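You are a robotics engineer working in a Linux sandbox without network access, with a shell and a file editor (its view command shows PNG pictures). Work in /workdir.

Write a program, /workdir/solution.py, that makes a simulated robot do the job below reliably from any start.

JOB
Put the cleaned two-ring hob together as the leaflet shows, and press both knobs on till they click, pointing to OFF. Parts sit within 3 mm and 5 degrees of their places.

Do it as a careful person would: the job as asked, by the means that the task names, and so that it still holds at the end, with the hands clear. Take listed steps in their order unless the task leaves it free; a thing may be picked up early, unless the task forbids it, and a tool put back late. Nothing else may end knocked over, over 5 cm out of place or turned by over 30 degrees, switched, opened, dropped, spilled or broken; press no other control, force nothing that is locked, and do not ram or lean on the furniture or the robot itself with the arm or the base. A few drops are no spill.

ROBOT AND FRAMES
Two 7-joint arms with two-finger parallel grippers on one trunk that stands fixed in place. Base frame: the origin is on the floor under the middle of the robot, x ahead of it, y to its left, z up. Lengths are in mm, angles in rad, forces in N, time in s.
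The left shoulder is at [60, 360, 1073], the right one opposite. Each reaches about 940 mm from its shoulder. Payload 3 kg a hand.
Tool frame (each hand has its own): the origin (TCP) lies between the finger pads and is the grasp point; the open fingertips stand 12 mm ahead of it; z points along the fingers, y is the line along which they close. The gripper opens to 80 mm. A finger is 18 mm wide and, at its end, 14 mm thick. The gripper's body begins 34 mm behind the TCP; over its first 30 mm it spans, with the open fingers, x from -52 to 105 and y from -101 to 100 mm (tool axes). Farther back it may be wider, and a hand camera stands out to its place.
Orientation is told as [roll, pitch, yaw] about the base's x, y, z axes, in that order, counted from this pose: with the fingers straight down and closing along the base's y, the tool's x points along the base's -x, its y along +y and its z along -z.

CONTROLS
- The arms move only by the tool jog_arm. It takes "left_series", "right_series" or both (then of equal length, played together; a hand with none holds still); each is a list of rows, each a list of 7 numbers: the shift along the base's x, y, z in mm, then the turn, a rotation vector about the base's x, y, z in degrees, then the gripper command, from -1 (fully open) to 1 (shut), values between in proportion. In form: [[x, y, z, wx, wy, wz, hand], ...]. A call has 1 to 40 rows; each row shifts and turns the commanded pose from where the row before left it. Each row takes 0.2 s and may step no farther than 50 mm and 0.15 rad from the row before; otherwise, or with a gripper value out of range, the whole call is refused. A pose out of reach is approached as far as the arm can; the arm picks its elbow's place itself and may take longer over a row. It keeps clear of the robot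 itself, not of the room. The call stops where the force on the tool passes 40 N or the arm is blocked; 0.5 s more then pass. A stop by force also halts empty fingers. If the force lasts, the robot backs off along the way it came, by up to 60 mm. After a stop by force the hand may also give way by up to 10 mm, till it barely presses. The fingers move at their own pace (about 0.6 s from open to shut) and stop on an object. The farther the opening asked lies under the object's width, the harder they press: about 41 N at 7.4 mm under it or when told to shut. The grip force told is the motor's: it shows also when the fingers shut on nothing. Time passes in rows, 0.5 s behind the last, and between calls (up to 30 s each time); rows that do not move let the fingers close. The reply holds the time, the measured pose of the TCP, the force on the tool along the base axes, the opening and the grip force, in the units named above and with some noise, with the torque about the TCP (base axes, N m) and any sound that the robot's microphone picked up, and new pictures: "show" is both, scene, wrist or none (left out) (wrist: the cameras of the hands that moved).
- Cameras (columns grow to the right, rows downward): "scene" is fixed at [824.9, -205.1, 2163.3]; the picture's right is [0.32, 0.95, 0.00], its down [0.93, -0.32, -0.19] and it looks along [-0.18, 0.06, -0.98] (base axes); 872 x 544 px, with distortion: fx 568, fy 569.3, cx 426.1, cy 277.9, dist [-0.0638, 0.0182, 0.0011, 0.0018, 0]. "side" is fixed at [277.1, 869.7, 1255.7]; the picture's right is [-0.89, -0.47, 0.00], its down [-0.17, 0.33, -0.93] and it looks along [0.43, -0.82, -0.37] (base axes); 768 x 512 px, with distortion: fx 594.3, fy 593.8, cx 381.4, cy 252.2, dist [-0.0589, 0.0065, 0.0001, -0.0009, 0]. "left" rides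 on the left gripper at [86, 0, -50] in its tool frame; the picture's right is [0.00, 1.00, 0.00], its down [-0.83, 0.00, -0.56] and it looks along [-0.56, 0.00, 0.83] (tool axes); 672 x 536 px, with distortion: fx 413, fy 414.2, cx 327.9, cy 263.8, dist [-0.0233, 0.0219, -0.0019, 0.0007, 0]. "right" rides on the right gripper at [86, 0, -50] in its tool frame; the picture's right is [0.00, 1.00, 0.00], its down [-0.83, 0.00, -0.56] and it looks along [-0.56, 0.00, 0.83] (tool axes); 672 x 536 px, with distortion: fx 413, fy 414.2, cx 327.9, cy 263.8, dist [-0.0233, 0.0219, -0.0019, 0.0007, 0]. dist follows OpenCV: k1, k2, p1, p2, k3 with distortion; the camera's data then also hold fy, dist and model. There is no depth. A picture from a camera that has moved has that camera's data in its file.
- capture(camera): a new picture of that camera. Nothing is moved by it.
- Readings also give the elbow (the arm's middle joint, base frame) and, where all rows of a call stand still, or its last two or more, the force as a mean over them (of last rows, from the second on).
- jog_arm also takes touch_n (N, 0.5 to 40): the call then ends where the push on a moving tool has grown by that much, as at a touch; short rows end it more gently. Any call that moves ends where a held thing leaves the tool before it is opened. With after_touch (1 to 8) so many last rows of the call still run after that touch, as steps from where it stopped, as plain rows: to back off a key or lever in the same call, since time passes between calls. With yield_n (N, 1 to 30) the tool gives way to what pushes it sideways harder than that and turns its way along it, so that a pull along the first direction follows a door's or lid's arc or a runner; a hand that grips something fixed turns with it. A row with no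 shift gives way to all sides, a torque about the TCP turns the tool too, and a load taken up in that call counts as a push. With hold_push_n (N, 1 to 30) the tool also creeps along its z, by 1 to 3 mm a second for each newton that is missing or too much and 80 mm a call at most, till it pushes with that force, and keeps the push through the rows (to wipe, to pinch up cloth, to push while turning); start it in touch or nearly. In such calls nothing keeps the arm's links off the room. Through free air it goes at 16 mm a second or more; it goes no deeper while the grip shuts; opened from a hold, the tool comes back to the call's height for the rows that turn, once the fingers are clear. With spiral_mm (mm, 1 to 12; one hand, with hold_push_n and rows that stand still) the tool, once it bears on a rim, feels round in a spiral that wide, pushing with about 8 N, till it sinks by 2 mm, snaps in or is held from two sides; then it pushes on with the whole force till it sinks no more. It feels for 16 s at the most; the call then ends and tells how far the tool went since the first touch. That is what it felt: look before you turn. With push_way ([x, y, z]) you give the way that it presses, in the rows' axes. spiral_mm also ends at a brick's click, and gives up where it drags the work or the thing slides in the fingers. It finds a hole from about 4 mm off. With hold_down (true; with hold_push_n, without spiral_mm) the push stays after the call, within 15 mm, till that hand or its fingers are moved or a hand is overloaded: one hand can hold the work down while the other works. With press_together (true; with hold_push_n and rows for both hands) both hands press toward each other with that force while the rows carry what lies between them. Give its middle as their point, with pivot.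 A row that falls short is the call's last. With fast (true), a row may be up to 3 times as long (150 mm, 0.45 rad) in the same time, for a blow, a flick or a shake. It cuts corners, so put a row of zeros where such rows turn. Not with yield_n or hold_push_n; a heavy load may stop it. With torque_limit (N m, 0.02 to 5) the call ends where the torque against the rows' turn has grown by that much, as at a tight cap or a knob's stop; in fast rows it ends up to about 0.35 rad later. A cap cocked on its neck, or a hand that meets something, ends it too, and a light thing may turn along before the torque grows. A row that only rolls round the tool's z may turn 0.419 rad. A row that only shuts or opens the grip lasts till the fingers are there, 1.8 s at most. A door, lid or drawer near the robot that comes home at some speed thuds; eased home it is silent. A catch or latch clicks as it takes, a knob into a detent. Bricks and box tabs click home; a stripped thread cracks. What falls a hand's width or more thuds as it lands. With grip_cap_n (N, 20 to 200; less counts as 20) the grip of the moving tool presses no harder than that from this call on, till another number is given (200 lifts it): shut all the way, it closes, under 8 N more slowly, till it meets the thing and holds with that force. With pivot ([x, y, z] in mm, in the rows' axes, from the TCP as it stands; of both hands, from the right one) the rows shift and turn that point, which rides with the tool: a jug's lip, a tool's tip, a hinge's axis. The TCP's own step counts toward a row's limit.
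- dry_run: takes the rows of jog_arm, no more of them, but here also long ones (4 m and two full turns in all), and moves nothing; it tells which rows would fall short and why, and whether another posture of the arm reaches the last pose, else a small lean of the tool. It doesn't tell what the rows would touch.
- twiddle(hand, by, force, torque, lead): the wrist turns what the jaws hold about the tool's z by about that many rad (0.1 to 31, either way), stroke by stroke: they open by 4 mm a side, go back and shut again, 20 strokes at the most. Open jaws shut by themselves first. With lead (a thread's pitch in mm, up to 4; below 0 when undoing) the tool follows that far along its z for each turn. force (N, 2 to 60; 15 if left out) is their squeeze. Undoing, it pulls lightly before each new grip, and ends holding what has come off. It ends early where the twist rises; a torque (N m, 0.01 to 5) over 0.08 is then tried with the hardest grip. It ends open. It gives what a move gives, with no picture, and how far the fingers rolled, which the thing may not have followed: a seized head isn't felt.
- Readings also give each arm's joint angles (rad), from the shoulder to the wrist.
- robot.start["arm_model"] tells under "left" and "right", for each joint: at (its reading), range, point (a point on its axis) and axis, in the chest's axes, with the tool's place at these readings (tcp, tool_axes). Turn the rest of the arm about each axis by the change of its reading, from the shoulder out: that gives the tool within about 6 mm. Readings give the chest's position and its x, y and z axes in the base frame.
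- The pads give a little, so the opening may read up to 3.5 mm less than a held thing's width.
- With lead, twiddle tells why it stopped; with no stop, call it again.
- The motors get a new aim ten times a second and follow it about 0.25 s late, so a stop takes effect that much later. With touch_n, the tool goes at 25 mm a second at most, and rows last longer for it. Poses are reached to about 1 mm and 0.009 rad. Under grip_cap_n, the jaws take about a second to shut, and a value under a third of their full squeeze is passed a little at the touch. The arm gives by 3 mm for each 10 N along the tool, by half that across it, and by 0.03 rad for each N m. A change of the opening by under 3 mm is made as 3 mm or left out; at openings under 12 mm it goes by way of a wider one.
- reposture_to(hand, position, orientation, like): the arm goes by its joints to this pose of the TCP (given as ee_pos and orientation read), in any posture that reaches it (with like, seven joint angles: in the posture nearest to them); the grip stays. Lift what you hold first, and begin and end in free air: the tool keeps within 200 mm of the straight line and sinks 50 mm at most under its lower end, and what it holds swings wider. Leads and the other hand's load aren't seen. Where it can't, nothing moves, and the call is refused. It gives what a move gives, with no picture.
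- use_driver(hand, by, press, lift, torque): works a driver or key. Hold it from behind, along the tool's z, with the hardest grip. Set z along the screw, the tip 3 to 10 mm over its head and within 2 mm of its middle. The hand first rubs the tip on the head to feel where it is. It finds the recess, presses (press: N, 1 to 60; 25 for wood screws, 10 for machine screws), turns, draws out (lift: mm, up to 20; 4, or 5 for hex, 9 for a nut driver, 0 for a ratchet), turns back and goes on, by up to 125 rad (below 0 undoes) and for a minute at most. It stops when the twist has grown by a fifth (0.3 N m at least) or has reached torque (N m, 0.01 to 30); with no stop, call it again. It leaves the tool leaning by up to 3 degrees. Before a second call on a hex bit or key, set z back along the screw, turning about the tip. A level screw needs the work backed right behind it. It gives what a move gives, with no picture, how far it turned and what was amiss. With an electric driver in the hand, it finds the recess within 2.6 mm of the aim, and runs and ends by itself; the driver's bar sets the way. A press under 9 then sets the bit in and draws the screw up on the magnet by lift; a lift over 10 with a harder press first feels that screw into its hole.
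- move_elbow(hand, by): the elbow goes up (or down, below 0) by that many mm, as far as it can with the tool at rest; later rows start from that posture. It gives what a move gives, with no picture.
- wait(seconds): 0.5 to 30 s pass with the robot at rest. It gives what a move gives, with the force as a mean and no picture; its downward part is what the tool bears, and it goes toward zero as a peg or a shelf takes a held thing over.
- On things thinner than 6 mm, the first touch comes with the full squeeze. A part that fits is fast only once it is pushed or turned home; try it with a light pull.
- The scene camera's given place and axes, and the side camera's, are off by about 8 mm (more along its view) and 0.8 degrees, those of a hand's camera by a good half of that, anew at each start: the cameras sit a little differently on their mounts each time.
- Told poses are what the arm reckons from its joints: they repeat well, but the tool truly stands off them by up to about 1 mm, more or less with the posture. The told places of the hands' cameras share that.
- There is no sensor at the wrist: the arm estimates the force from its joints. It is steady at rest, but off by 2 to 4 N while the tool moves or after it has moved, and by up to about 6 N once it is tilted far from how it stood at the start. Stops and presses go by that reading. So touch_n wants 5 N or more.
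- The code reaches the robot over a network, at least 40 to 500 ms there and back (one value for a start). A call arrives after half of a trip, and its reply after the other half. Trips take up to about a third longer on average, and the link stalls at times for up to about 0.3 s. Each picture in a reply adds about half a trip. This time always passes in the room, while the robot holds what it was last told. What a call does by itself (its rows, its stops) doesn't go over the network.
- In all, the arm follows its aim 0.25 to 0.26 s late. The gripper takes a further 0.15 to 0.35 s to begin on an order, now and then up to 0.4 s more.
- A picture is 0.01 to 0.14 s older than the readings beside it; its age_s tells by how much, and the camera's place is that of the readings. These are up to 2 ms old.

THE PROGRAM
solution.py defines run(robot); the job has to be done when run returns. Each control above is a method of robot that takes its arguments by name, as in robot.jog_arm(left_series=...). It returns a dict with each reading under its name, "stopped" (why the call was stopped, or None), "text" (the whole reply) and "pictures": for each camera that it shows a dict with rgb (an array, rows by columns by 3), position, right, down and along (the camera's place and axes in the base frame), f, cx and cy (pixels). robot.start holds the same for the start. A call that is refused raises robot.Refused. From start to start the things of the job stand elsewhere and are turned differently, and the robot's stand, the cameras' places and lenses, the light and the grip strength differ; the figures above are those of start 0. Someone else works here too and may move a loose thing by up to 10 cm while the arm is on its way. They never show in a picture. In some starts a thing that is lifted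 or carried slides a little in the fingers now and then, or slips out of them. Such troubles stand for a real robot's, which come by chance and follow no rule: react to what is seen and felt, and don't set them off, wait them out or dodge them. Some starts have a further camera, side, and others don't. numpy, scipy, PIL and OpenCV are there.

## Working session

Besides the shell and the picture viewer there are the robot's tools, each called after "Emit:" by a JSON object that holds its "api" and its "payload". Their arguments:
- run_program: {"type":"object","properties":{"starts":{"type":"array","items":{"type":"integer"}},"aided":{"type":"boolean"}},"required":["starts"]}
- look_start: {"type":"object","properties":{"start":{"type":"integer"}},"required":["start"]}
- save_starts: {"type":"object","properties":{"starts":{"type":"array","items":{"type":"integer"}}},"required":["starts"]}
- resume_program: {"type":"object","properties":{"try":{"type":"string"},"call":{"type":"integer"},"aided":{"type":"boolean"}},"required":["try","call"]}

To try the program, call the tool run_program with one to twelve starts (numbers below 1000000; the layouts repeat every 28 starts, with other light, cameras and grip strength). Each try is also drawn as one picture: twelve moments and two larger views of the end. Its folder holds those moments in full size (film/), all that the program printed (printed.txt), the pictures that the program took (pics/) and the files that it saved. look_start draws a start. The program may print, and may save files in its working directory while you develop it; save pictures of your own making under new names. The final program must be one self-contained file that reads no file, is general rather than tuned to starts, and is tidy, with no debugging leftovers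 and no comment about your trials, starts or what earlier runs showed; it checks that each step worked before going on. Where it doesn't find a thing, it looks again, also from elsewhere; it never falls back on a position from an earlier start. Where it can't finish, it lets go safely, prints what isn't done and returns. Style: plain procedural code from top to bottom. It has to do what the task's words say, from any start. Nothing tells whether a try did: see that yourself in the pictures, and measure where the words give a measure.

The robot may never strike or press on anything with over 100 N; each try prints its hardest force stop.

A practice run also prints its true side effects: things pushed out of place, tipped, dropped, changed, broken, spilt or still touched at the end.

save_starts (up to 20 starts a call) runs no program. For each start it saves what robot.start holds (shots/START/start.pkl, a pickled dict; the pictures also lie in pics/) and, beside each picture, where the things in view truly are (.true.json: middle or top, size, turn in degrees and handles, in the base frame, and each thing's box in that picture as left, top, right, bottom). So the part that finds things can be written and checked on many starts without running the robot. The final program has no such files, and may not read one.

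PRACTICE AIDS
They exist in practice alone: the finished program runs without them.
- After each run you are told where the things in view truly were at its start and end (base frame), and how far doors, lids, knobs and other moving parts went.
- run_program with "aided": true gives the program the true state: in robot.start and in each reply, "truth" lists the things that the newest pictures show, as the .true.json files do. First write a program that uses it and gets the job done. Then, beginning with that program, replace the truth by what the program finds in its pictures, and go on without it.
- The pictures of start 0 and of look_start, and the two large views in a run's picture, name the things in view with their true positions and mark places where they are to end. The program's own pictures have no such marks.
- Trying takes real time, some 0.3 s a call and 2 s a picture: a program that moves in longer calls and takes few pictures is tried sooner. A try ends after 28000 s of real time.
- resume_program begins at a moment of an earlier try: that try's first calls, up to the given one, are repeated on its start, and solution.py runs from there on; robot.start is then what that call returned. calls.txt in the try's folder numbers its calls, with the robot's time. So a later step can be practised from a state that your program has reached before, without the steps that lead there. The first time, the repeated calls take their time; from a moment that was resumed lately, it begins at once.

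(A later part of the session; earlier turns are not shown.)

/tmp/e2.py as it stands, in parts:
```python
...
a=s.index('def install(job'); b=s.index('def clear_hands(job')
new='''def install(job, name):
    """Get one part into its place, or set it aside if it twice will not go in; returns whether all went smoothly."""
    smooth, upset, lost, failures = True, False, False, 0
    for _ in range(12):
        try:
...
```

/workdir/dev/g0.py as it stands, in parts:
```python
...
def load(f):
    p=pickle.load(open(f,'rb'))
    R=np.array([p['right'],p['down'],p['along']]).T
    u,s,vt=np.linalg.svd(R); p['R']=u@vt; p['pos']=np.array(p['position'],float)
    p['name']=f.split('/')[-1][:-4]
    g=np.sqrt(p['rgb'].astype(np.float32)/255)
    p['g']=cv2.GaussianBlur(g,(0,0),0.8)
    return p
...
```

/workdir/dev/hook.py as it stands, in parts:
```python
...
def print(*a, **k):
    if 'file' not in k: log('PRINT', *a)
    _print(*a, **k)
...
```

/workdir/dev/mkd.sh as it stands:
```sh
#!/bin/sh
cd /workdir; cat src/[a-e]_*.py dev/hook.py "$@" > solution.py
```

Emit:
{"api": "run_program", "payload": {"starts": [1112,1113,1114,1115,1116,1117,1118,1119,1120,1121,1122,1123]}}

```text
start 1112: the program ran to its end; ended at 753 s after 315 calls; force stops 0; side effects: none; picture: runs/040_start1112/film.png
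truly, at the start (base frame, mm): large drip pan middle [851.0, 305.0, 832.0], turned -90.0 degrees; large burner head middle [594.0, -589.0, 836.0], turned 10.0 degrees; large flame ring middle [666.0, 478.0, 832.0], turned 112.0 degrees; large burner cap middle [771.0, 491.0, 830.0], turned 168.0 degrees; large pan support middle [654.0, 300.0, 861.0], turned -90.0 degrees; small drip pan middle [825.0, -465.0, 832.0], turned 2.0 degrees; small burner head middle [579.0, 444.0, 836.0], turned 108.0 degrees; small flame ring middle [762.0, -741.0, 829.0], turned 6.0 degrees; small burner cap middle [681.0, -691.0, 830.0], turned -159.0 degrees; small pan support middle [644.0, -450.0, 856.0], turned -90.0 degrees; wok ring middle [861.0, -615.0, 835.0], turned 0.0 degrees; two-ring hob knob middle [873.0, 526.0, 837.0], turned -135.0 degrees; two-ring hob knob middle [604.0, -689.0, 837.0], turned 36.0 degrees; drying mat middle [750.0, 370.0, 821.0], turned -90.0 degrees; two-ring hob middle [701.0, -90.0, 875.0], turned -90.0 degrees; leaflet middle [898.0, -80.0, 1090.0], turned -90.0 degrees
truly, at the end (base frame, mm): large drip pan middle [729.0, 50.0, 907.0], turned -150.0 degrees; large burner head middle [724.0, 50.0, 917.0], turned -91.0 degrees; large flame ring middle [729.0, 50.0, 931.0], turned 112.0 degrees; large burner cap middle [729.0, 49.0, 942.0], turned 167.0 degrees; large pan support middle [729.0, 50.0, 936.0], turned 0.0 degrees; small drip pan middle [729.0, -215.0, 907.0], turned 47.0 degrees; small burner head middle [725.0, -215.0, 917.0], turned -90.0 degrees; small flame ring middle [730.0, -215.0, 931.0], turned 6.0 degrees; small burner cap middle [729.0, -214.0, 942.0], turned -159.0 degrees; small pan support middle [730.0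, -215.0, 931.0], turned 0.0 degrees; wok ring middle [729.0, 52.0, 976.0], turned 91.0 degrees; two-ring hob knob middle [601.0, -40.0, 915.0], turned -90.0 degrees; two-ring hob knob middle [601.0, -120.0, 915.0], turned -90.0 degrees; drying mat middle [750.0, 370.0, 821.0], turned -90.0 degrees; drying mat middle [751.0, -535.0, 821.0], turned -90.0 degrees
truly, parts that move: top left dish cupboard drawer slides from 0 (shut) to 308 (open) mm: 0 at the start, 0 to 0 on the way, 0 at the end; top right dish cupboard drawer slides from 0 (shut) to 308 (open) mm: 0 at the start, 0 to 0 on the way, 0 at the end; left dish cupboard door turns from 0 (shut) to 108 (open) degrees: 0 at the start, 0 to 0 on the way, 0 at the end
The hob is put together.

start 1113: the program ran to its end; ended at 819 s after 330 calls; force stops 0; side effects: none; picture: runs/040_start1113/film.png
truly, at the start (base frame, mm): large drip pan middle [851.0, 255.0, 832.0], turned -90.0 degrees; large burner head middle [590.0, -748.0, 836.0], turned -105.0 degrees; large flame ring middle [691.0, 405.0, 832.0], turned -90.0 degrees; large burner cap middle [783.0, 387.0, 830.0], turned 178.0 degrees; large pan support middle [614.0, 234.0, 861.0], turned 91.0 degrees; small drip pan middle [831.0, -505.0, 832.0], turned -90.0 degrees; small burner head middle [611.0, 447.0, 836.0], turned -115.0 degrees; small flame ring middle [746.0, -627.0, 832.0], turned -145.0 degrees; small burner cap middle [736.0, -807.0, 827.0], turned -137.0 degrees; small pan support middle [644.0, -500.0, 856.0], turned -90.0 degrees; wok ring middle [860.0, -761.0, 835.0], turned -81.0 degrees; two-ring hob knob middle [900.0, 429.0, 837.0], turned -43.0 degrees; two-ring hob knob middle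 [747.0, -709.0, 837.0], turned 56.0 degrees; two-ring hob middle [701.0, -140.0, 875.0], turned -90.0 degrees; leaflet middle [898.0, -130.0, 1090.0], turned -90.0 degrees
truly, at the end (base frame, mm): large drip pan middle [729.0, 0.0, 907.0], turned -106.0 degrees; large burner head middle [724.0, 0.0, 917.0], turned -90.0 degrees; large flame ring middle [729.0, 0.0, 931.0], turned -120.0 degrees; large burner cap middle [728.0, 0.0, 942.0], turned -177.0 degrees; large pan support middle [730.0, 0.0, 936.0], turned 90.0 degrees; small drip pan middle [730.0, -265.0, 907.0], turned -45.0 degrees; small burner head middle [725.0, -265.0, 917.0], turned -90.0 degrees; small flame ring middle [730.0, -265.0, 931.0], turned -145.0 degrees; small burner cap middle [730.0, -265.0, 942.0], turned -122.0 degrees; small pan support middle [729.0, -266.0, 931.0], turned -90.0 degrees; wok ring middle [731.0, 0.0, 976.0], turned -6.0 degrees; two-ring hob knob middle [601.0, -90.0, 915.0], turned -90.0 degrees; two-ring hob knob middle [601.0, -170.0, 915.0], turned -90.0 degrees; drying mat middle [750.0, 320.0, 821.0], turned -90.0 degrees; drying mat middle [750.0, -585.0, 821.0], turned -90.0 degrees; two-ring hob middle [701.0, -140.0, 875.0], turned -90.0 degrees
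truly, parts that move: top left dish cupboard drawer slides from 0 (shut) to 308 (open) mm: 0 at the start, 0 to 0 on the way, 0 at the end; top right dish cupboard drawer slides from 0 (shut) to 308 (open) mm: 0 at the start, 0 to 0 on the way, 0 at the end
The hob is put together.

start 1114: the program ran to its end; ended at 711 s after 324 calls; force stops 0; side effects: none; picture: runs/040_start1114/film.png
truly, at the start (base frame, mm): large drip pan middle [851.0, 305.0, 832.0], turned -90.0 degrees; large burner head middle [867.0, -751.0, 833.0], turned -16.0 degrees; large flame ring middle [691.0, 455.0, 832.0], turned -90.0 degrees; large burner cap middle [914.0, 485.0, 830.0], turned 101.0 degrees; large pan support middle [654.0, 300.0, 861.0], turned -90.0 degrees; small drip pan middle [831.0, -455.0, 832.0], turned -90.0 degrees; small burner head middle [578.0, 476.0, 836.0], turned -77.0 degrees; small flame ring middle [555.0, -588.0, 832.0], turned -2.0 degrees; small burner cap middle [728.0, -584.0, 830.0], turned 49.0 degrees; small pan support middle [644.0, -450.0, 856.0], turned -90.0 degrees; wok ring middle [861.0, -615.0, 835.0], turned 0.0 degrees; two-ring hob knob middle [794.0, 524.0, 837.0], turned -158.0 degrees; two-ring hob knob middle [704.0, -793.0, 834.0], turned 143.0 degrees; two-ring hob middle [701.0, -90.0, 875.0], turned -90.0 degrees; leaflet middle [898.0, -80.0, 1090.0], turned -90.0 degrees; drying mat middle [750.0, 370.0, 821.0], turned -90.0 degrees
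truly, at the end (base frame, mm): large drip pan middle [730.0, 49.0, 907.0], turned -150.0 degrees; large burner head middle [724.0, 50.0, 917.0], turned -90.0 degrees; large flame ring middle [729.0, 49.0, 931.0], turned -60.0 degrees; large burner cap middle [729.0, 50.0, 942.0], turned 86.0 degrees; large pan support middle [729.0, 50.0, 936.0], turned -90.0 degrees; small drip pan middle [729.0, -215.0, 907.0], turned -45.0 degrees; small burner head middle [725.0, -215.0, 917.0], turned -90.0 degrees; small flame ring middle [730.0, -215.0, 931.0], turned -2.0 degrees; small burner cap middle [729.0, -215.0, 942.0], turned 63.0 degrees; small pan support middle [730.0, -215.0, 931.0], turned 0.0 degrees; wok ring middle [730.0, 50.0, 976.0], turned 30.0 degrees; two-ring hob knob middle [601.0, -40.0, 915.0], turned -90.0 degrees; two-ring hob knob middle [601.0, -120.0, 915.0], turned -90.0 degrees; drying mat middle [750.0, 370.0, 821.0], turned -90.0 degrees; drying mat middle [750.0, -535.0, 821.0], turned -90.0 degrees
truly, parts that move: top left dish cupboard drawer slides from 0 (shut) to 308 (open) mm: 0 at the start, 0 to 0 on the way, 0 at the end; top right dish cupboard drawer slides from 0 (shut) to 308 (open) mm: 0 at the start, 0 to 0 on the way, 0 at the end; left dish cupboard door turns from 0 (shut) to 108 (open) degrees: 0 at the start, 0 to 0 on the way, 0 at the end; right dish cupboard door turns from 0 (shut) to 108 (open) degrees: 0 at the start, 0 to 0 on the way, 0 at the end
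The hob is put together.

start 1115: the program ran to its end; ended at 676 s after 299 calls; force stops 0; side effects: none; picture: runs/040_start1115/film.png
truly, at the start (base frame, mm): large drip pan middle [854.0, 312.0, 832.0], turned -11.0 degrees; large burner head middle [604.0, -758.0, 833.0], turned -153.0 degrees; large flame ring middle [691.0, 455.0, 832.0], turned -90.0 degrees; large burner cap middle [786.0, 455.0, 830.0], turned -90.0 degrees; large pan support middle [654.0, 300.0, 861.0], turned -90.0 degrees; small drip pan middle [831.0, -455.0, 832.0], turned -90.0 degrees; small burner head middle [617.0, 477.0, 836.0], turned -10.0 degrees; small flame ring middle [559.0, -621.0, 832.0], turned -9.0 degrees; small burner cap middle [691.0, -590.0, 830.0], turned -109.0 degrees; small pan support middle [644.0, -450.0, 856.0], turned -90.0 degrees; wok ring middle [869.0, -646.0, 835.0], turned 21.0 degrees; two-ring hob knob middle [742.0, 520.0, 837.0], turned 161.0 degrees; two-ring hob knob middle [699.0, -766.0, 834.0], turned -22.0 degrees; two-ring hob middle [701.0, -90.0, 875.0], turned -90.0 degrees; leaflet middle [898.0, -80.0, 1090.0], turned -90.0 degrees
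truly, at the end (base frame, mm): large drip pan middle [729.0, 49.0, 907.0], turned -70.0 degrees; large burner head middle [724.0, 49.0, 917.0], turned -89.0 degrees; large flame ring middle [729.0, 50.0, 931.0], turned -60.0 degrees; large burner cap middle [729.0, 50.0, 942.0], turned -90.0 degrees; large pan support middle [729.0, 50.0, 936.0], turned 180.0 degrees; small drip pan middle [729.0, -215.0, 907.0], turned -46.0 degrees; small burner head middle [724.0, -215.0, 917.0], turned -90.0 degrees; small flame ring middle [729.0, -215.0, 931.0], turned -9.0 degrees; small burner cap middle [729.0, -214.0, 942.0], turned -169.0 degrees; small pan support middle [730.0, -215.0, 931.0], turned -90.0 degrees; wok ring middle [729.0, 49.0, 976.0], turned 21.0 degrees; two-ring hob knob middle [601.0, -40.0, 915.0], turned -90.0 degrees; two-ring hob knob middle [601.0, -120.0, 915.0], turned -90.0 degrees; drying mat middle [750.0, 370.0, 821.0], turned -90.0 degrees; drying mat middle [750.0, -535.0, 821.0], turned -90.0 degrees
truly, parts that move: top left dish cupboard drawer slides from 0 (shut) to 308 (open) mm: 0 at the start, 0 to 0 on the way, 0 at the end; top right dish cupboard drawer slides from 0 (shut) to 308 (open) mm: 0 at the start, 0 to 0 on the way, 0 at the end; right dish cupboard door turns from 0 (shut) to 108 (open) degrees: 0 at the start, 0 to 0 on the way, 0 at the end; left dish cupboard door turns from 0 (shut) to 108 (open) degrees: 0 at the start, 0 to 0 on the way, 0 at the end
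The hob is put together.

start 1116: the program ran to its end; ended at 698 s after 310 calls; force stops 0; side effects: none; picture: runs/040_start1116/film.png
truly, at the start (base frame, mm): large drip pan middle [851.0, 305.0, 832.0], turned -90.0 degrees; large burner head middle [597.0, -598.0, 836.0], turned -50.0 degrees; large flame ring middle [692.0, 512.0, 832.0], turned -17.0 degrees; large burner cap middle [828.0, 515.0, 830.0], turned 87.0 degrees; large pan support middle [654.0, 300.0, 861.0], turned -90.0 degrees; small drip pan middle [807.0, -456.0, 832.0], turned 2.0 degrees; small burner head middle [583.0, 479.0, 836.0], turned -133.0 degrees; small flame ring middle [639.0, -770.0, 829.0], turned 1.0 degrees; small burner cap middle [780.0, -753.0, 827.0], turned -10.0 degrees; small pan support middle [644.0, -450.0, 856.0], turned -90.0 degrees; wok ring middle [861.0, -615.0, 835.0], turned 0.0 degrees; two-ring hob knob middle [860.0, 424.0, 837.0], turned -151.0 degrees; two-ring hob knob middle [639.0, -702.0, 837.0], turned 148.0 degrees; leaflet middle [898.0, -80.0, 1090.0], turned -90.0 degrees; two-ring hob middle [701.0, -90.0, 875.0], turned -90.0 degrees
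truly, at the end (base frame, mm): large drip pan middle [729.0, 49.0, 907.0], turned -149.0 degrees; large burner head middle [725.0, 50.0, 917.0], turned -90.0 degrees; large flame ring middle [729.0, 49.0, 931.0], turned -17.0 degrees; large burner cap middle [730.0, 50.0, 942.0], turned 87.0 degrees; large pan support middle [729.0, 50.0, 936.0], turned -90.0 degrees; small drip pan middle [729.0, -215.0, 907.0], turned 1.0 degrees; small burner head middle [725.0, -214.0, 917.0], turned -90.0 degrees; small flame ring middle [730.0, -215.0, 931.0], turned 30.0 degrees; small burner cap middle [729.0, -215.0, 942.0], turned 19.0 degrees; small pan support middle [729.0, -215.0, 931.0], turned 0.0 degrees; wok ring middle [729.0, 51.0, 976.0], turned 90.0 degrees; two-ring hob knob middle [601.0, -40.0, 915.0], turned -90.0 degrees; two-ring hob knob middle [601.0, -120.0, 915.0], turned -90.0 degrees; drying mat middle [750.0, 370.0, 821.0], turned -90.0 degrees; drying mat middle [750.0, -535.0, 821.0], turned -90.0 degrees
truly, parts that move: top left dish cupboard drawer slides from 0 (shut) to 308 (open) mm: 0 at the start, 0 to 0 on the way, 0 at the end; top right dish cupboard drawer slides from 0 (shut) to 308 (open) mm: 0 at the start, 0 to 0 on the way, 0 at the end; left dish cupboard door turns from 0 (shut) to 108 (open) degrees: 0 at the start, 0 to 0 on the way, 0 at the end; right dish cupboard door turns from 0 (shut) to 108 (open) degrees: 0 at the start, 0 to 0 on the way, 0 at the end
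The hob is put together.

start 1117: the program ran to its end; ended at 799 s after 349 calls; force stops 0; side effects: none; picture: runs/040_start1117/film.png
truly, at the start (base frame, mm): large drip pan middle [851.0, 305.0, 832.0], turned -90.0 degrees; large burner head middle [705.0, -770.0, 833.0], turned -82.0 degrees; large flame ring middle [731.0, 484.0, 832.0], turned -172.0 degrees; large burner cap middle [826.0, 515.0, 830.0], turned -29.0 degrees; large pan support middle [654.0, 300.0, 861.0], turned -90.0 degrees; small drip pan middle [831.0, -455.0, 832.0], turned -90.0 degrees; small burner head middle [578.0, 471.0, 836.0], turned -38.0 degrees; small flame ring middle [684.0, -619.0, 832.0], turned 179.0 degrees; small burner cap middle [604.0, -578.0, 830.0], turned 18.0 degrees; small pan support middle [644.0, -450.0, 856.0], turned -90.0 degrees; wok ring middle [861.0, -615.0, 835.0], turned 0.0 degrees; two-ring hob knob middle [921.0, 503.0, 837.0], turned 48.0 degrees; two-ring hob knob middle [827.0, -739.0, 834.0], turned -155.0 degrees; two-ring hob middle [701.0, -90.0, 875.0], turned -90.0 degrees; leaflet middle [898.0, -80.0, 1090.0], turned -90.0 degrees; drying mat middle [750.0, 370.0, 821.0], turned -90.0 degrees
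truly, at the end (base frame, mm): large drip pan middle [730.0, 49.0, 907.0], turned -150.0 degrees; large burner head middle [725.0, 50.0, 917.0], turned -90.0 degrees; large flame ring middle [729.0, 50.0, 931.0], turned -172.0 degrees; large burner cap middle [730.0, 50.0, 942.0], turned -29.0 degrees; large pan support middle [729.0, 50.0, 936.0], turned -90.0 degrees; small drip pan middle [730.0, -215.0, 907.0], turned -41.0 degrees; small burner head middle [724.0, -215.0, 917.0], turned -90.0 degrees; small flame ring middle [729.0, -215.0, 931.0], turned 164.0 degrees; small burner cap middle [730.0, -215.0, 942.0], turned -27.0 degrees; small pan support middle [729.0, -215.0, 931.0], turned -90.0 degrees; wok ring middle [729.0, 50.0, 976.0], turned 90.0 degrees; two-ring hob knob middle [601.0, -40.0, 915.0], turned -90.0 degrees; two-ring hob knob middle [601.0, -120.0, 915.0], turned -90.0 degrees; drying mat middle [750.0, 370.0, 821.0], turned -90.0 degrees; drying mat middle [751.0, -534.0, 821.0], turned -90.0 degrees
truly, parts that move: top left dish cupboard drawer slides from 0 (shut) to 308 (open) mm: 0 at the start, 0 to 0 on the way, 0 at the end; top right dish cupboard drawer slides from 0 (shut) to 308 (open) mm: 0 at the start, 0 to 0 on the way, 0 at the end; left dish cupboard door turns from 0 (shut) to 108 (open) degrees: 0 at the start, 0 to 0 on the way, 0 at the end
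small drip pan: the small drip pan has slipped out of the hand
The hob is put together.

start 1118: the program ran to its end; ended at 645 s after 305 calls; force stops 0; side effects: none; picture: runs/040_start1118/film.png
truly, at the start (base frame, mm): large drip pan middle [851.0, 305.0, 832.0], turned -90.0 degrees; large burner head middle [549.0, -758.0, 833.0], turned -39.0 degrees; large flame ring middle [691.0, 455.0, 832.0], turned -90.0 degrees; large burner cap middle [784.0, 487.0, 830.0], turned -127.0 degrees; large pan support middle [654.0, 300.0, 861.0], turned -90.0 degrees; small drip pan middle [856.0, -477.0, 832.0], turned 84.0 degrees; small burner head middle [597.0, 447.0, 836.0], turned -50.0 degrees; small flame ring middle [792.0, -771.0, 829.0], turned 133.0 degrees; small burner cap middle [647.0, -758.0, 827.0], turned 173.0 degrees; small pan support middle [636.0, -461.0, 856.0], turned -91.0 degrees; wok ring middle [850.0, -630.0, 835.0], turned -1.0 degrees; two-ring hob knob middle [885.0, 436.0, 837.0], turned -99.0 degrees; two-ring hob knob middle [674.0, -583.0, 837.0], turned 4.0 degrees; two-ring hob middle [701.0, -90.0, 875.0], turned -90.0 degrees; leaflet middle [898.0, -80.0, 1090.0], turned -90.0 degrees; drying mat middle [750.0, 370.0, 821.0], turned -90.0 degrees
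truly, at the end (base frame, mm): large drip pan middle [731.0, 51.0, 907.0], turned -149.0 degrees; large burner head middle [725.0, 50.0, 917.0], turned -90.0 degrees; large flame ring middle [730.0, 50.0, 931.0], turned -135.0 degrees; large burner cap middle [730.0, 50.0, 942.0], turned -126.0 degrees; large pan support middle [729.0, 50.0, 936.0], turned -90.0 degrees; small drip pan middle [730.0, -215.0, 907.0], turned 127.0 degrees; small burner head middle [725.0, -215.0, 917.0], turned -90.0 degrees; small flame ring middle [730.0, -215.0, 931.0], turned 163.0 degrees; small burner cap middle [730.0, -214.0, 942.0], turned 172.0 degrees; small pan support middle [730.0, -215.0, 931.0], turned -90.0 degrees; wok ring middle [729.0, 50.0, 976.0], turned 28.0 degrees; two-ring hob knob middle [601.0, -40.0, 915.0], turned -90.0 degrees; two-ring hob knob middle [601.0, -120.0, 915.0], turned -90.0 degrees; drying mat middle [750.0, 370.0, 821.0], turned -90.0 degrees; drying mat middle [741.0, -547.0, 821.0], turned -91.0 degrees
truly, parts that move: top left dish cupboard drawer slides from 0 (shut) to 308 (open) mm: 0 at the start, 0 to 0 on the way, 0 at the end; top right dish cupboard drawer slides from 0 (shut) to 308 (open) mm: 0 at the start, 0 to 0 on the way, 0 at the end; right dish cupboard door turns from 0 (shut) to 108 (open) degrees: 0 at the start, 0 to 0 on the way, 0 at the end; left dish cupboard door turns from 0 (shut) to 108 (open) degrees: 0 at the start, 0 to 0 on the way, 0 at the end
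The hob is put together.

start 1119: the program ran to its end; ended at 671 s after 328 calls; force stops 0; side effects: none; picture: runs/040_start1119/film.png
truly, at the start (base frame, mm): large drip pan middle [845.0, 309.0, 832.0], turned -88.0 degrees; large burner head middle [698.0, -765.0, 833.0], turned 66.0 degrees; large flame ring middle [738.0, 471.0, 832.0], turned 108.0 degrees; large burner cap middle [893.0, 510.0, 830.0], turned -162.0 degrees; large pan support middle [648.0, 298.0, 861.0], turned -88.0 degrees; small drip pan middle [860.0, -444.0, 832.0], turned 88.0 degrees; small burner head middle [628.0, 507.0, 836.0], turned -54.0 degrees; small flame ring middle [743.0, -612.0, 832.0], turned 13.0 degrees; small burner cap middle [609.0, -600.0, 830.0], turned -88.0 degrees; small pan support middle [644.0, -450.0, 856.0], turned -90.0 degrees; wok ring middle [861.0, -615.0, 835.0], turned 0.0 degrees; two-ring hob knob middle [876.0, 431.0, 837.0], turned -27.0 degrees; two-ring hob knob middle [677.0, -632.0, 837.0], turned 107.0 degrees; leaflet middle [898.0, -80.0, 1090.0], turned -90.0 degrees; two-ring hob middle [701.0, -90.0, 875.0], turned -90.0 degrees; drying mat middle [742.0, 371.0, 821.0], turned -88.0 degrees
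truly, at the end (base frame, mm): large drip pan middle [730.0, 49.0, 907.0], turned -147.0 degrees; large burner head middle [724.0, 51.0, 917.0], turned -89.0 degrees; large flame ring middle [729.0, 50.0, 931.0], turned 93.0 degrees; large burner cap middle [729.0, 50.0, 942.0], turned -177.0 degrees; large pan support middle [729.0, 50.0, 936.0], turned -90.0 degrees; small drip pan middle [730.0, -215.0, 907.0], turned 133.0 degrees; small burner head middle [725.0, -215.0, 917.0], turned -90.0 degrees; small flame ring middle [729.0, -215.0, 931.0], turned 14.0 degrees; small burner cap middle [730.0, -214.0, 942.0], turned -58.0 degrees; small pan support middle [730.0, -214.0, 931.0], turned 0.0 degrees; wok ring middle [729.0, 51.0, 976.0], turned 60.0 degrees; two-ring hob knob middle [601.0, -40.0, 915.0], turned -90.0 degrees; two-ring hob knob middle [601.0, -120.0, 915.0], turned -90.0 degrees; drying mat middle [742.0, 370.0, 821.0], turned -88.0 degrees; drying mat middle [750.0, -535.0, 821.0], turned -90.0 degrees
truly, parts that move: top left dish cupboard drawer slides from 0 (shut) to 308 (open) mm: 0 at the start, 0 to 0 on the way, 0 at the end; top right dish cupboard drawer slides from 0 (shut) to 308 (open) mm: 0 at the start, 0 to 0 on the way, 0 at the end; right dish cupboard door turns from 0 (shut) to 108 (open) degrees: 0 at the start, 0 to 0 on the way, 0 at the end; left dish cupboard door turns from 0 (shut) to 108 (open) degrees: 0 at the start, 0 to 0 on the way, 0 at the end
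The hob is put together.

start 1120: the program ran to its end; ended at 705 s after 331 calls; force stops 0; side effects: none; picture: runs/040_start1120/film.png
truly, at the start (base frame, mm): large drip pan middle [841.0, 253.0, 832.0], turned -93.0 degrees; large burner head middle [573.0, -645.0, 836.0], turned -103.0 degrees; large flame ring middle [689.0, 411.0, 832.0], turned -93.0 degrees; large burner cap middle [784.0, 406.0, 830.0], turned -93.0 degrees; large pan support middle [644.0, 258.0, 861.0], turned -93.0 degrees; small drip pan middle [831.0, -505.0, 832.0], turned -90.0 degrees; small burner head middle [602.0, 453.0, 836.0], turned 177.0 degrees; small flame ring middle [684.0, -842.0, 829.0], turned -112.0 degrees; small burner cap middle [692.0, -675.0, 830.0], turned 140.0 degrees; small pan support middle [644.0, -500.0, 856.0], turned -90.0 degrees; wok ring middle [877.0, -696.0, 835.0], turned 154.0 degrees; two-ring hob knob middle [868.0, 391.0, 837.0], turned -38.0 degrees; two-ring hob knob middle [594.0, -792.0, 834.0], turned 91.0 degrees; two-ring hob middle [701.0, -140.0, 875.0], turned -90.0 degrees; leaflet middle [898.0, -130.0, 1090.0], turned -90.0 degrees; drying mat middle [743.0, 323.0, 821.0], turned -93.0 degrees
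truly, at the end (base frame, mm): large drip pan middle [730.0, 0.0, 907.0], turned -154.0 degrees; large burner head middle [724.0, -1.0, 917.0], turned -90.0 degrees; large flame ring middle [730.0, 0.0, 931.0], turned -63.0 degrees; large burner cap middle [729.0, 0.0, 942.0], turned -93.0 degrees; large pan support middle [729.0, 1.0, 936.0], turned 180.0 degrees; small drip pan middle [729.0, -265.0, 907.0], turned -45.0 degrees; small burner head middle [724.0, -265.0, 917.0], turned -91.0 degrees; small flame ring middle [730.0, -266.0, 931.0], turned 129.0 degrees; small burner cap middle [730.0, -265.0, 942.0], turned 141.0 degrees; small pan support middle [729.0, -265.0, 931.0], turned 0.0 degrees; wok ring middle [729.0, -1.0, 976.0], turned 154.0 degrees; two-ring hob knob middle [601.0, -90.0, 915.0], turned -90.0 degrees; two-ring hob knob middle [601.0, -170.0, 915.0], turned -89.0 degrees; drying mat middle [743.0, 323.0, 821.0], turned -93.0 degrees; drying mat middle [751.0, -585.0, 821.0], turned -90.0 degrees; two-ring hob middle [701.0, -140.0, 875.0], turned -90.0 degrees
truly, parts that move: top left dish cupboard drawer slides from 0 (shut) to 308 (open) mm: 0 at the start, 0 to 0 on the way, 0 at the end; top right dish cupboard drawer slides from 0 (shut) to 308 (open) mm: 0 at the start, 0 to 0 on the way, 0 at the end; right dish cupboard door turns from 0 (shut) to 108 (open) degrees: 0 at the start, 0 to 0 on the way, 0 at the end
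left knob: the left knob has slipped out of the hand
The hob is put together.

start 1121: the program ran to its end; ended at 1521 s after 458 calls; force stops 0; side effects: none; picture: runs/040_start1121/film.png
truly, at the start (base frame, mm): large drip pan middle [840.0, 304.0, 832.0], turned -93.0 degrees; large burner head middle [603.0, -614.0, 836.0], turned 25.0 degrees; large flame ring middle [698.0, 501.0, 832.0], turned -32.0 degrees; large burner cap middle [803.0, 478.0, 830.0], turned -98.0 degrees; large pan support middle [643.0, 308.0, 861.0], turned -93.0 degrees; small drip pan middle [831.0, -479.0, 832.0], turned -90.0 degrees; small burner head middle [560.0, 480.0, 836.0], turned -172.0 degrees; small flame ring middle [653.0, -723.0, 832.0], turned 83.0 degrees; small burner cap middle [737.0, -689.0, 830.0], turned -40.0 degrees; small pan support middle [644.0, -475.0, 856.0], turned -90.0 degrees; wok ring middle [857.0, -686.0, 835.0], turned 94.0 degrees; two-ring hob knob middle [893.0, 461.0, 837.0], turned -6.0 degrees; two-ring hob knob middle [579.0, -720.0, 837.0], turned 164.0 degrees; two-ring hob middle [701.0, -90.0, 875.0], turned -90.0 degrees; leaflet middle [898.0, -80.0, 1090.0], turned -90.0 degrees; drying mat middle [742.0, 374.0, 821.0], turned -93.0 degrees
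truly, at the end (base frame, mm): large drip pan middle [729.0, 50.0, 907.0], turned -153.0 degrees; large burner head middle [725.0, 50.0, 917.0], turned -90.0 degrees; large flame ring middle [729.0, 50.0, 931.0], turned -32.0 degrees; large burner cap middle [729.0, 51.0, 942.0], turned -98.0 degrees; large pan support middle [729.0, 50.0, 936.0], turned -90.0 degrees; small drip pan middle [729.0, -215.0, 907.0], turned -45.0 degrees; small burner head middle [725.0, -215.0, 917.0], turned -90.0 degrees; small flame ring middle [729.0, -215.0, 931.0], turned 87.0 degrees; small burner cap middle [729.0, -216.0, 942.0], turned -35.0 degrees; small pan support middle [729.0, -216.0, 931.0], turned -90.0 degrees; wok ring middle [730.0, 49.0, 976.0], turned 107.0 degrees; two-ring hob knob middle [601.0, -120.0, 915.0], turned -90.0 degrees; two-ring hob knob middle [601.0, -40.0, 915.0], turned -90.0 degrees; drying mat middle [743.0, 374.0, 821.0], turned -93.0 degrees; drying mat middle [752.0, -559.0, 821.0], turned -90.0 degrees
truly, parts that move: top left dish cupboard drawer slides from 0 (shut) to 308 (open) mm: 0 at the start, 0 to 0 on the way, 0 at the end; top right dish cupboard drawer slides from 0 (shut) to 308 (open) mm: 0 at the start, 0 to 0 on the way, 0 at the end; left dish cupboard door turns from 0 (shut) to 108 (open) degrees: 0 at the start, 0 to 0 on the way, 0 at the end
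right knob: the left hand cannot look there
left knob: the left knob is not seen in its place
left knob: the left knob is not seen in its place
left knob: there was no room to grip the left knob
The hob is put together.

start 1122: the program ran to its end; ended at 661 s after 317 calls; force stops 0; side effects: none; picture: runs/040_start1122/film.png
truly, at the start (base frame, mm): large drip pan middle [851.0, 305.0, 832.0], turned -90.0 degrees; large burner head middle [597.0, -598.0, 836.0], turned -50.0 degrees; large flame ring middle [691.0, 455.0, 832.0], turned -90.0 degrees; large burner cap middle [789.0, 500.0, 830.0], turned -172.0 degrees; large pan support middle [654.0, 300.0, 861.0], turned -90.0 degrees; small drip pan middle [831.0, -455.0, 832.0], turned -90.0 degrees; small burner head middle [585.0, 471.0, 836.0], turned -49.0 degrees; small flame ring middle [691.0, -580.0, 832.0], turned -90.0 degrees; small burner cap middle [726.0, -655.0, 830.0], turned -90.0 degrees; small pan support middle [644.0, -450.0, 856.0], turned -90.0 degrees; wok ring middle [873.0, -624.0, 835.0], turned 53.0 degrees; two-ring hob knob middle [901.0, 492.0, 837.0], turned -72.0 degrees; two-ring hob knob middle [608.0, -741.0, 834.0], turned 84.0 degrees; two-ring hob middle [701.0, -90.0, 875.0], turned -90.0 degrees; leaflet middle [898.0, -80.0, 1090.0], turned -90.0 degrees; drying mat middle [750.0, 370.0, 821.0], turned -90.0 degrees
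truly, at the end (base frame, mm): large drip pan middle [730.0, 49.0, 907.0], turned -149.0 degrees; large burner head middle [725.0, 50.0, 917.0], turned -90.0 degrees; large flame ring middle [730.0, 50.0, 931.0], turned -60.0 degrees; large burner cap middle [729.0, 50.0, 942.0], turned -172.0 degrees; large pan support middle [729.0, 50.0, 936.0], turned -90.0 degrees; small drip pan middle [729.0, -215.0, 907.0], turned -46.0 degrees; small burner head middle [724.0, -215.0, 917.0], turned -90.0 degrees; small flame ring middle [729.0, -215.0, 931.0], turned -45.0 degrees; small burner cap middle [729.0, -215.0, 942.0], turned -90.0 degrees; small pan support middle [729.0, -215.0, 931.0], turned 0.0 degrees; wok ring middle [729.0, 51.0, 976.0], turned 56.0 degrees; two-ring hob knob middle [601.0, -40.0, 915.0], turned -90.0 degrees; two-ring hob knob middle [601.0, -120.0, 915.0], turned -90.0 degrees; drying mat middle [750.0, 370.0, 821.0], turned -90.0 degrees; drying mat middle [750.0, -535.0, 821.0], turned -90.0 degrees
truly, parts that move: top left dish cupboard drawer slides from 0 (shut) to 308 (open) mm: 0 at the start, 0 to 0 on the way, 0 at the end; top right dish cupboard drawer slides from 0 (shut) to 308 (open) mm: 0 at the start, 0 to 0 on the way, 0 at the end; left dish cupboard door turns from 0 (shut) to 108 (open) degrees: 0 at the start, 0 to 0 on the way, 0 at the end
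The hob is put together.

start 1123: the program ran to its end; ended at 727 s after 311 calls; force stops 0; side effects: none; picture: runs/040_start1123/film.png
truly, at the start (base frame, mm): large drip pan middle [851.0, 255.0, 832.0], turned -90.0 degrees; large burner head middle [573.0, -679.0, 836.0], turned -13.0 degrees; large flame ring middle [701.0, 437.0, 832.0], turned -30.0 degrees; large burner cap middle [793.0, 397.0, 830.0], turned 8.0 degrees; large pan support middle [654.0, 250.0, 861.0], turned -90.0 degrees; small drip pan middle [825.0, -525.0, 832.0], turned -89.0 degrees; small burner head middle [566.0, 426.0, 836.0], turned 161.0 degrees; small flame ring middle [684.0, -712.0, 832.0], turned 79.0 degrees; small burner cap middle [603.0, -826.0, 827.0], turned -38.0 degrees; small pan support middle [638.0, -523.0, 856.0], turned -89.0 degrees; wok ring middle [825.0, -760.0, 835.0], turned 94.0 degrees; two-ring hob knob middle [866.0, 442.0, 837.0], turned -12.0 degrees; two-ring hob knob middle [715.0, -791.0, 836.0], turned -33.0 degrees; drying mat middle [750.0, 320.0, 821.0], turned -90.0 degrees; two-ring hob middle [701.0, -140.0, 875.0], turned -90.0 degrees; leaflet middle [898.0, -130.0, 1090.0], turned -90.0 degrees
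truly, at the end (base frame, mm): large drip pan middle [729.0, 0.0, 907.0], turned -150.0 degrees; large burner head middle [724.0, 1.0, 917.0], turned -90.0 degrees; large flame ring middle [729.0, 0.0, 931.0], turned -30.0 degrees; large burner cap middle [730.0, 0.0, 942.0], turned 8.0 degrees; large pan support middle [728.0, 0.0, 936.0], turned -180.0 degrees; small drip pan middle [730.0, -265.0, 907.0], turned -44.0 degrees; small burner head middle [725.0, -265.0, 917.0], turned -90.0 degrees; small flame ring middle [730.0, -265.0, 931.0], turned 79.0 degrees; small burner cap middle [729.0, -265.0, 942.0], turned -38.0 degrees; small pan support middle [729.0, -266.0, 931.0], turned 0.0 degrees; wok ring middle [728.0, 1.0, 976.0], turned 108.0 degrees; two-ring hob knob middle [601.0, -90.0, 915.0], turned -90.0 degrees; two-ring hob knob middle [601.0, -170.0, 915.0], turned -90.0 degrees; drying mat middle [751.0, 319.0, 821.0], turned -90.0 degrees; drying mat middle [746.0, -606.0, 821.0], turned -89.0 degrees; two-ring hob middle [701.0, -140.0, 875.0], turned -90.0 degrees
truly, parts that move: top right dish cupboard drawer slides from 0 (shut) to 308 (open) mm: 0 at the start, 0 to 0 on the way, 0 at the end; top left dish cupboard drawer slides from 0 (shut) to 308 (open) mm: 0 at the start, 0 to 0 on the way, 0 at the end; right dish cupboard door turns from 0 (shut) to 108 (open) degrees: 0 at the start, 0 to 0 on the way, 0 at the end
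The hob is put together.
```

View /workdir/runs/040_start1121/film.png

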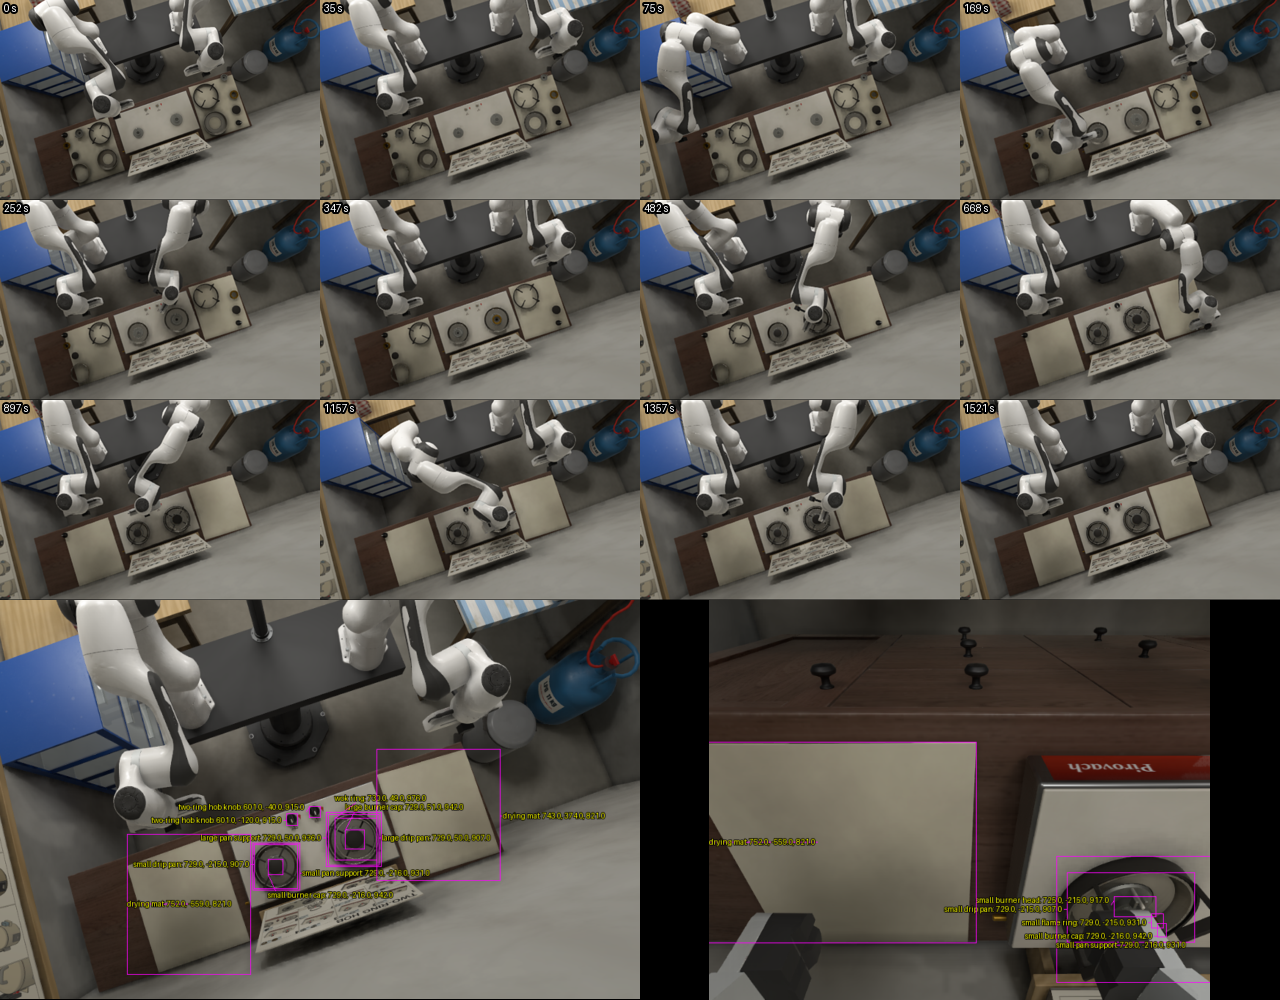

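```bash
cd /workdir/runs/040_start1121 && python3 - <<'EOF'
import json,glob,re
calls={int(l.split()[0]):l.split() for l in open('calls.txt') if l[0].isdigit()}
for f in sorted(glob.glob('pics/*.json')):
    d=json.load(open(f)); n=int(f[5:8])
    if n>235:
        import numpy as np
        p=np.array(d['position']); a=np.array(d['along'])
        t=(830-p[2])/a[2]
        print(f[5:-5],p.round(),'->',(p+t*a).round()[:2])
EOF
head -3 calls.txt; awk 'NR>1{d=$2-p; if(d>12) print $1,$2,$4,d; p=$2}' calls.txt
```

```text
243_left [ 637.  -43. 1127.] -> [780. 100.]
247_right [ 553. -386.  971.] -> [ 621. -454.]
252_right [ 553. -386.  962.] -> [ 616. -447.]
254_right [ 639. -125. 1042.] -> [ 740. -226.]
262_right [ 639. -128. 1118.] -> [ 778. -267.]
264_right [ 760. -730.  926.] -> [ 793. -674.]
269_right [ 760. -729.  919.] -> [ 790. -678.]
272_right [ 646.  -17. 1055.] -> [686. 127.]
280_right [ 694.  -88. 1125.] -> [767. 189.]
283_left [801. 454. 897.] -> [884. 460.]
289_left [798. 448. 895.] -> [871. 457.]
291_left [571. 223. 968.] -> [606.  79.]
299_right [ 508.  130. 1011.] -> [631. 129.]
305_right [ 508.  128. 1001.] -> [619. 130.]
307_right [ 515.  -41. 1000.] -> [630. -41.]
315_right [ 526.  -40. 1028.] -> [660. -41.]
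319_left [818. 456. 872.] -> [913. 458.]
322_left [ 629.  459. 1089.] -> [792. 459.]
324_left [785. 301. 919.] -> [927. 182.]
326_left [ 670.  304. 1065.] -> [792. 450.]
329_left [ 670.  612. 1066.] -> [792. 466.]
331_left [ 619.  339. 1087.] -> [782. 339.]
333_left [775. 277. 962.] -> [857. 178.]
335_left [780. 271. 949.] -> [885. 145.]
338_left [786. 282. 948.] -> [891. 157.]
340_left [ 510.  356. 1065.] -> [634. 503.]
342_left [ 510.  465. 1065.] -> [634. 317.]
345_left [ 643.   67. 1051.] -> [757. 163.]
347_left [760. 275. 973.] -> [867. 185.]
349_left [ 499.   50. 1165.] -> [712.  48.]
352_left [ 527.  -35. 1024.] -> [657. -35.]
354_left [ 511.  -28. 1038.] -> [653. -27.]
356_left [ 634.  -29. 1107.] -> [902. -29.]
359_right [ 515.  -42. 1014.] -> [639. -40.]
363_left [ 516.  -40. 1014.] -> [638. -41.]
368_left [ 516.  -40. 1004.] -> [631. -41.]
370_left [ 516. -120. 1001.] -> [ 630. -120.]
379_left [ 532. -120. 1015.] -> [ 658. -120.]
381_left [ 532. -120. 1015.] -> [ 658. -120.]
383_left [ 530.  -40. 1014.] -> [656. -40.]
385_left [ 547.  -85. 1013.] -> [643.  -4.]
387_left [ 601.   30. 1014.] -> [602. -95.]
390_left [ 730.  160. 1135.] -> [730. -48.]
394_right [ 604. -217. 1120.] -> [ 800. -217.]
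396_right [ 593.   48. 1140.] -> [803.  48.]
398_right [ 650. -216. 1062.] -> [ 807. -216.]
400_right [ 624.   49. 1053.] -> [843.  50.]
402_right [ 525.  -41. 1027.] -> [660. -41.]
404_right [ 554.  -98. 1028.] -> [640.   4.]
406_right [ 526.  -29. 1028.] -> [658. -51.]
409_right [ 406.  -42. 1178.] -> [626. -43.]
412_right [ 450. -200. 1155.] -> [619.   1.]
414_right [ 545.  -64. 1036.] -> [ 635. -171.]
416_right [ 540.  -66. 1036.] -> [ 630. -173.]
418_right [ 523.  -71. 1057.] -> [ 622. -188.]
420_right [ 399.   61. 1155.] -> [628. -73.]
423_right [ 706. -241. 1093.] -> [ 821. -105.]
425_right [ 543. -172. 1037.] -> [634. -65.]
427_right [ 549. -178. 1036.] -> [639. -72.]
429_right [ 494.   47. 1177.] -> [715.  47.]
431_right [ 682.  -23. 1031.] -> [925. 116.]
433_right [ 653.   48. 1038.] -> [943.  49.]
435_right [ 663.   24. 1076.] -> [899.  65.]
439_left [ 630.   73. 1165.] -> [842.  72.]
441_left [ 645.  -57. 1142.] -> [841. 107.]
444_left [ 670.  227. 1143.] -> [833.  32.]
446_left [ 500.   50. 1165.] -> [712.  50.]
449_left [ 660.  186. 1066.] -> [784. 332.]
451_left [588. 635. 949.] -> [640. 573.]
453_left [589. 623. 950.] -> [642. 561.]
455_left [584. 624. 946.] -> [634. 563.]
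457_left [ 510.  464. 1065.] -> [635. 317.]
459_left [763. 276. 951.] -> [891. 167.]
461_left [ 740.  201. 1028.] -> [930. 166.]
464_left [ 616.   50. 1085.] -> [728. 182.]
467_right [ 495. -212. 1179.] -> [ 713. -213.]
469_right [ 520. -123. 1041.] -> [ 662. -123.]
472_left [ 511.  356. 1066.] -> [635. 504.]
474_left [499. 625. 946.] -> [550. 564.]
477_left [496. 612. 949.] -> [548. 550.]
480_right [ 503. -314. 1079.] -> [ 633. -469.]
482_right [ 527. -785.  960.] -> [ 584. -717.]
485_right [ 602. -636.  934.] -> [ 583. -705.]
490_right [ 603. -636.  926.] -> [ 585. -698.]
492_right [515. -40. 999.] -> [630. -41.]
500_right [ 526.  -40. 1027.] -> [661. -40.]
502_right [ 527. -121. 1028.] -> [ 661. -121.]
504_right [ 526.  -40. 1027.] -> [662. -42.]
506_right [ 588.   49. 1126.] -> [876.  46.]
508_right [ 603. -216. 1118.] -> [ 799. -218.]
511_right [ 591.   49. 1139.] -> [802.  47.]
513_right [ 649. -215. 1061.] -> [ 807. -217.]
515_right [ 623.   51. 1052.] -> [837.  49.]
1 0.3 s capture
2 0.8 s capture
3 3.0 s jog_arm
35 109.2 jog_arm 33.8
279 688.4 jog_arm 13.8
283 710.6 jog_arm 14.3
285 728.5 jog_arm 17.6
287 743.4 jog_arm 14.6
295 774.3 jog_arm 15.2
297 804.2 jog_arm 29.5
303 850.9 jog_arm 33
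360 1014.6 jog_arm 33.5
362 1050.2 jog_arm 35.2
370 1098.6 jog_arm 34.9
378 1147.1 jog_arm 33.6
387 1191.3 jog_arm 23.7
389 1219.8 jog_arm 28.1
391 1253.8 jog_arm 33.6
393 1287.0 jog_arm 32.8
395 1305.1 jog_arm 17.8
403 1346.8 jog_arm 27.7
412 1399.5 jog_arm 32.9
417 1425.1 jog_arm 15.4
```

```bash
cd /workdir && cat > dev/only_survey.py <<'EOF'
def assemble(job): pass
EOF
sh dev/mkd.sh dev/only_survey.py; cd runs/040_start1121; python3 - <<'EOF'
import json,glob,re,numpy as np
for f in sorted(glob.glob('pics/*.json')):
    d=json.load(open(f)); n=int(f[5:8])
    if n<70:
        p=np.array(d['position']); a=np.array(d['along'])
        t=(830-p[2])/a[2]
        print(f[5:-5],p.round(),'->',(p+t*a).round()[:2])
EOF
```

```text
000_left [ 428.  244. 1184.] -> [670. 244.]
000_right [ 487. -259. 1192.] -> [ 733. -259.]
000_scene [ 722.  -79. 2149.] -> [591. -33.]
000_side [ 200. 1273. 1372.] -> [ 820. -167.]
001_left [ 428.  244. 1184.] -> [670. 244.]
002_right [ 487. -259. 1192.] -> [ 733. -259.]
006_right [ 441. -120. 1242.] -> [ 645. -120.]
007_right [ 441. -120. 1242.] -> [ 646. -120.]
010_right [ 645. -219. 1033.] -> [ 782. -219.]
013_right [ 686. -142. 1033.] -> [ 755. -262.]
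016_right [ 572. -200. 1032.] -> [620. -70.]
018_right [ 632.    4. 1017.] -> [796.  81.]
024_left [ 646.   46. 1023.] -> [777.  45.]
027_left [ 677.  -12. 1021.] -> [760.  86.]
030_left [ 575.   34. 1021.] -> [620. -89.]
033_left [ 567. -138. 1088.] -> [ 793. -245.]
037_left [ 469.  310. 1088.] -> [632. 311.]
039_left [ 470.  510. 1088.] -> [632. 511.]
043_right [ 465. -472. 1102.] -> [ 635. -473.]
046_right [ 464. -712. 1102.] -> [ 634. -713.]
050_left [712. 313. 924.] -> [783. 337.]
057_left [712. 312. 914.] -> [774. 334.]
059_left [ 674.  169. 1006.] -> [781.  58.]
068_left [ 608.   82. 1091.] -> [780.  35.]
```

Emit:
{"api": "run_program", "payload": {"starts": [1121], "aided": true}}

```text
start 1121: the program ran to its end; ended at 110 s after 36 calls; force stops 0; side effects: none; picture: runs/041_start1121/film.png
truly, at the start (base frame, mm): large drip pan middle [840.0, 304.0, 832.0], turned -93.0 degrees; large burner head middle [603.0, -614.0, 836.0], turned 25.0 degrees; large flame ring middle [698.0, 501.0, 832.0], turned -32.0 degrees; large burner cap middle [803.0, 478.0, 830.0], turned -98.0 degrees; large pan support middle [643.0, 308.0, 861.0], turned -93.0 degrees; small drip pan middle [831.0, -479.0, 832.0], turned -90.0 degrees; small burner head middle [560.0, 480.0, 836.0], turned -172.0 degrees; small flame ring middle [653.0, -723.0, 832.0], turned 83.0 degrees; small burner cap middle [737.0, -689.0, 830.0], turned -40.0 degrees; small pan support middle [644.0, -475.0, 856.0], turned -90.0 degrees; wok ring middle [857.0, -686.0, 835.0], turned 94.0 degrees; two-ring hob knob middle [893.0, 461.0, 837.0], turned -6.0 degrees; two-ring hob knob middle [579.0, -720.0, 837.0], turned 164.0 degrees; two-ring hob middle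 [701.0, -90.0, 875.0], turned -90.0 degrees; leaflet middle [898.0, -80.0, 1090.0], turned -90.0 degrees; drying mat middle [742.0, 374.0, 821.0], turned -93.0 degrees
truly, at the end (base frame, mm): large drip pan middle [840.0, 304.0, 832.0], turned -93.0 degrees; large burner head middle [603.0, -614.0, 836.0], turned 25.0 degrees; large flame ring middle [698.0, 501.0, 832.0], turned -32.0 degrees; large burner cap middle [803.0, 478.0, 830.0], turned -98.0 degrees; large pan support middle [643.0, 308.0, 861.0], turned -93.0 degrees; small drip pan middle [831.0, -479.0, 832.0], turned -90.0 degrees; small burner head middle [560.0, 480.0, 836.0], turned -172.0 degrees; small flame ring middle [653.0, -723.0, 832.0], turned 83.0 degrees; small burner cap middle [737.0, -689.0, 830.0], turned -40.0 degrees; small pan support middle [644.0, -475.0, 856.0], turned -90.0 degrees; wok ring middle [857.0, -686.0, 835.0], turned 94.0 degrees; two-ring hob knob middle [893.0, 461.0, 837.0], turned -6.0 degrees; two-ring hob knob middle [579.0, -720.0, 837.0], turned 164.0 degrees; drying mat middle [742.0, 374.0, 821.0], turned -93.0 degrees; drying mat middle [751.0, -560.0, 821.0], turned -90.0 degrees
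truly, parts that move: top left dish cupboard drawer slides from 0 (shut) to 308 (open) mm: 0 at the start, 0 to 0 on the way, 0 at the end; top right dish cupboard drawer slides from 0 (shut) to 308 (open) mm: 0 at the start, 0 to 0 on the way, 0 at the end
Not done: large drip pan, small drip pan, large burner head, small burner head, large flame ring, small flame ring, large burner cap, small burner cap, large pan support, small pan support, wok ring, left knob, right knob
```

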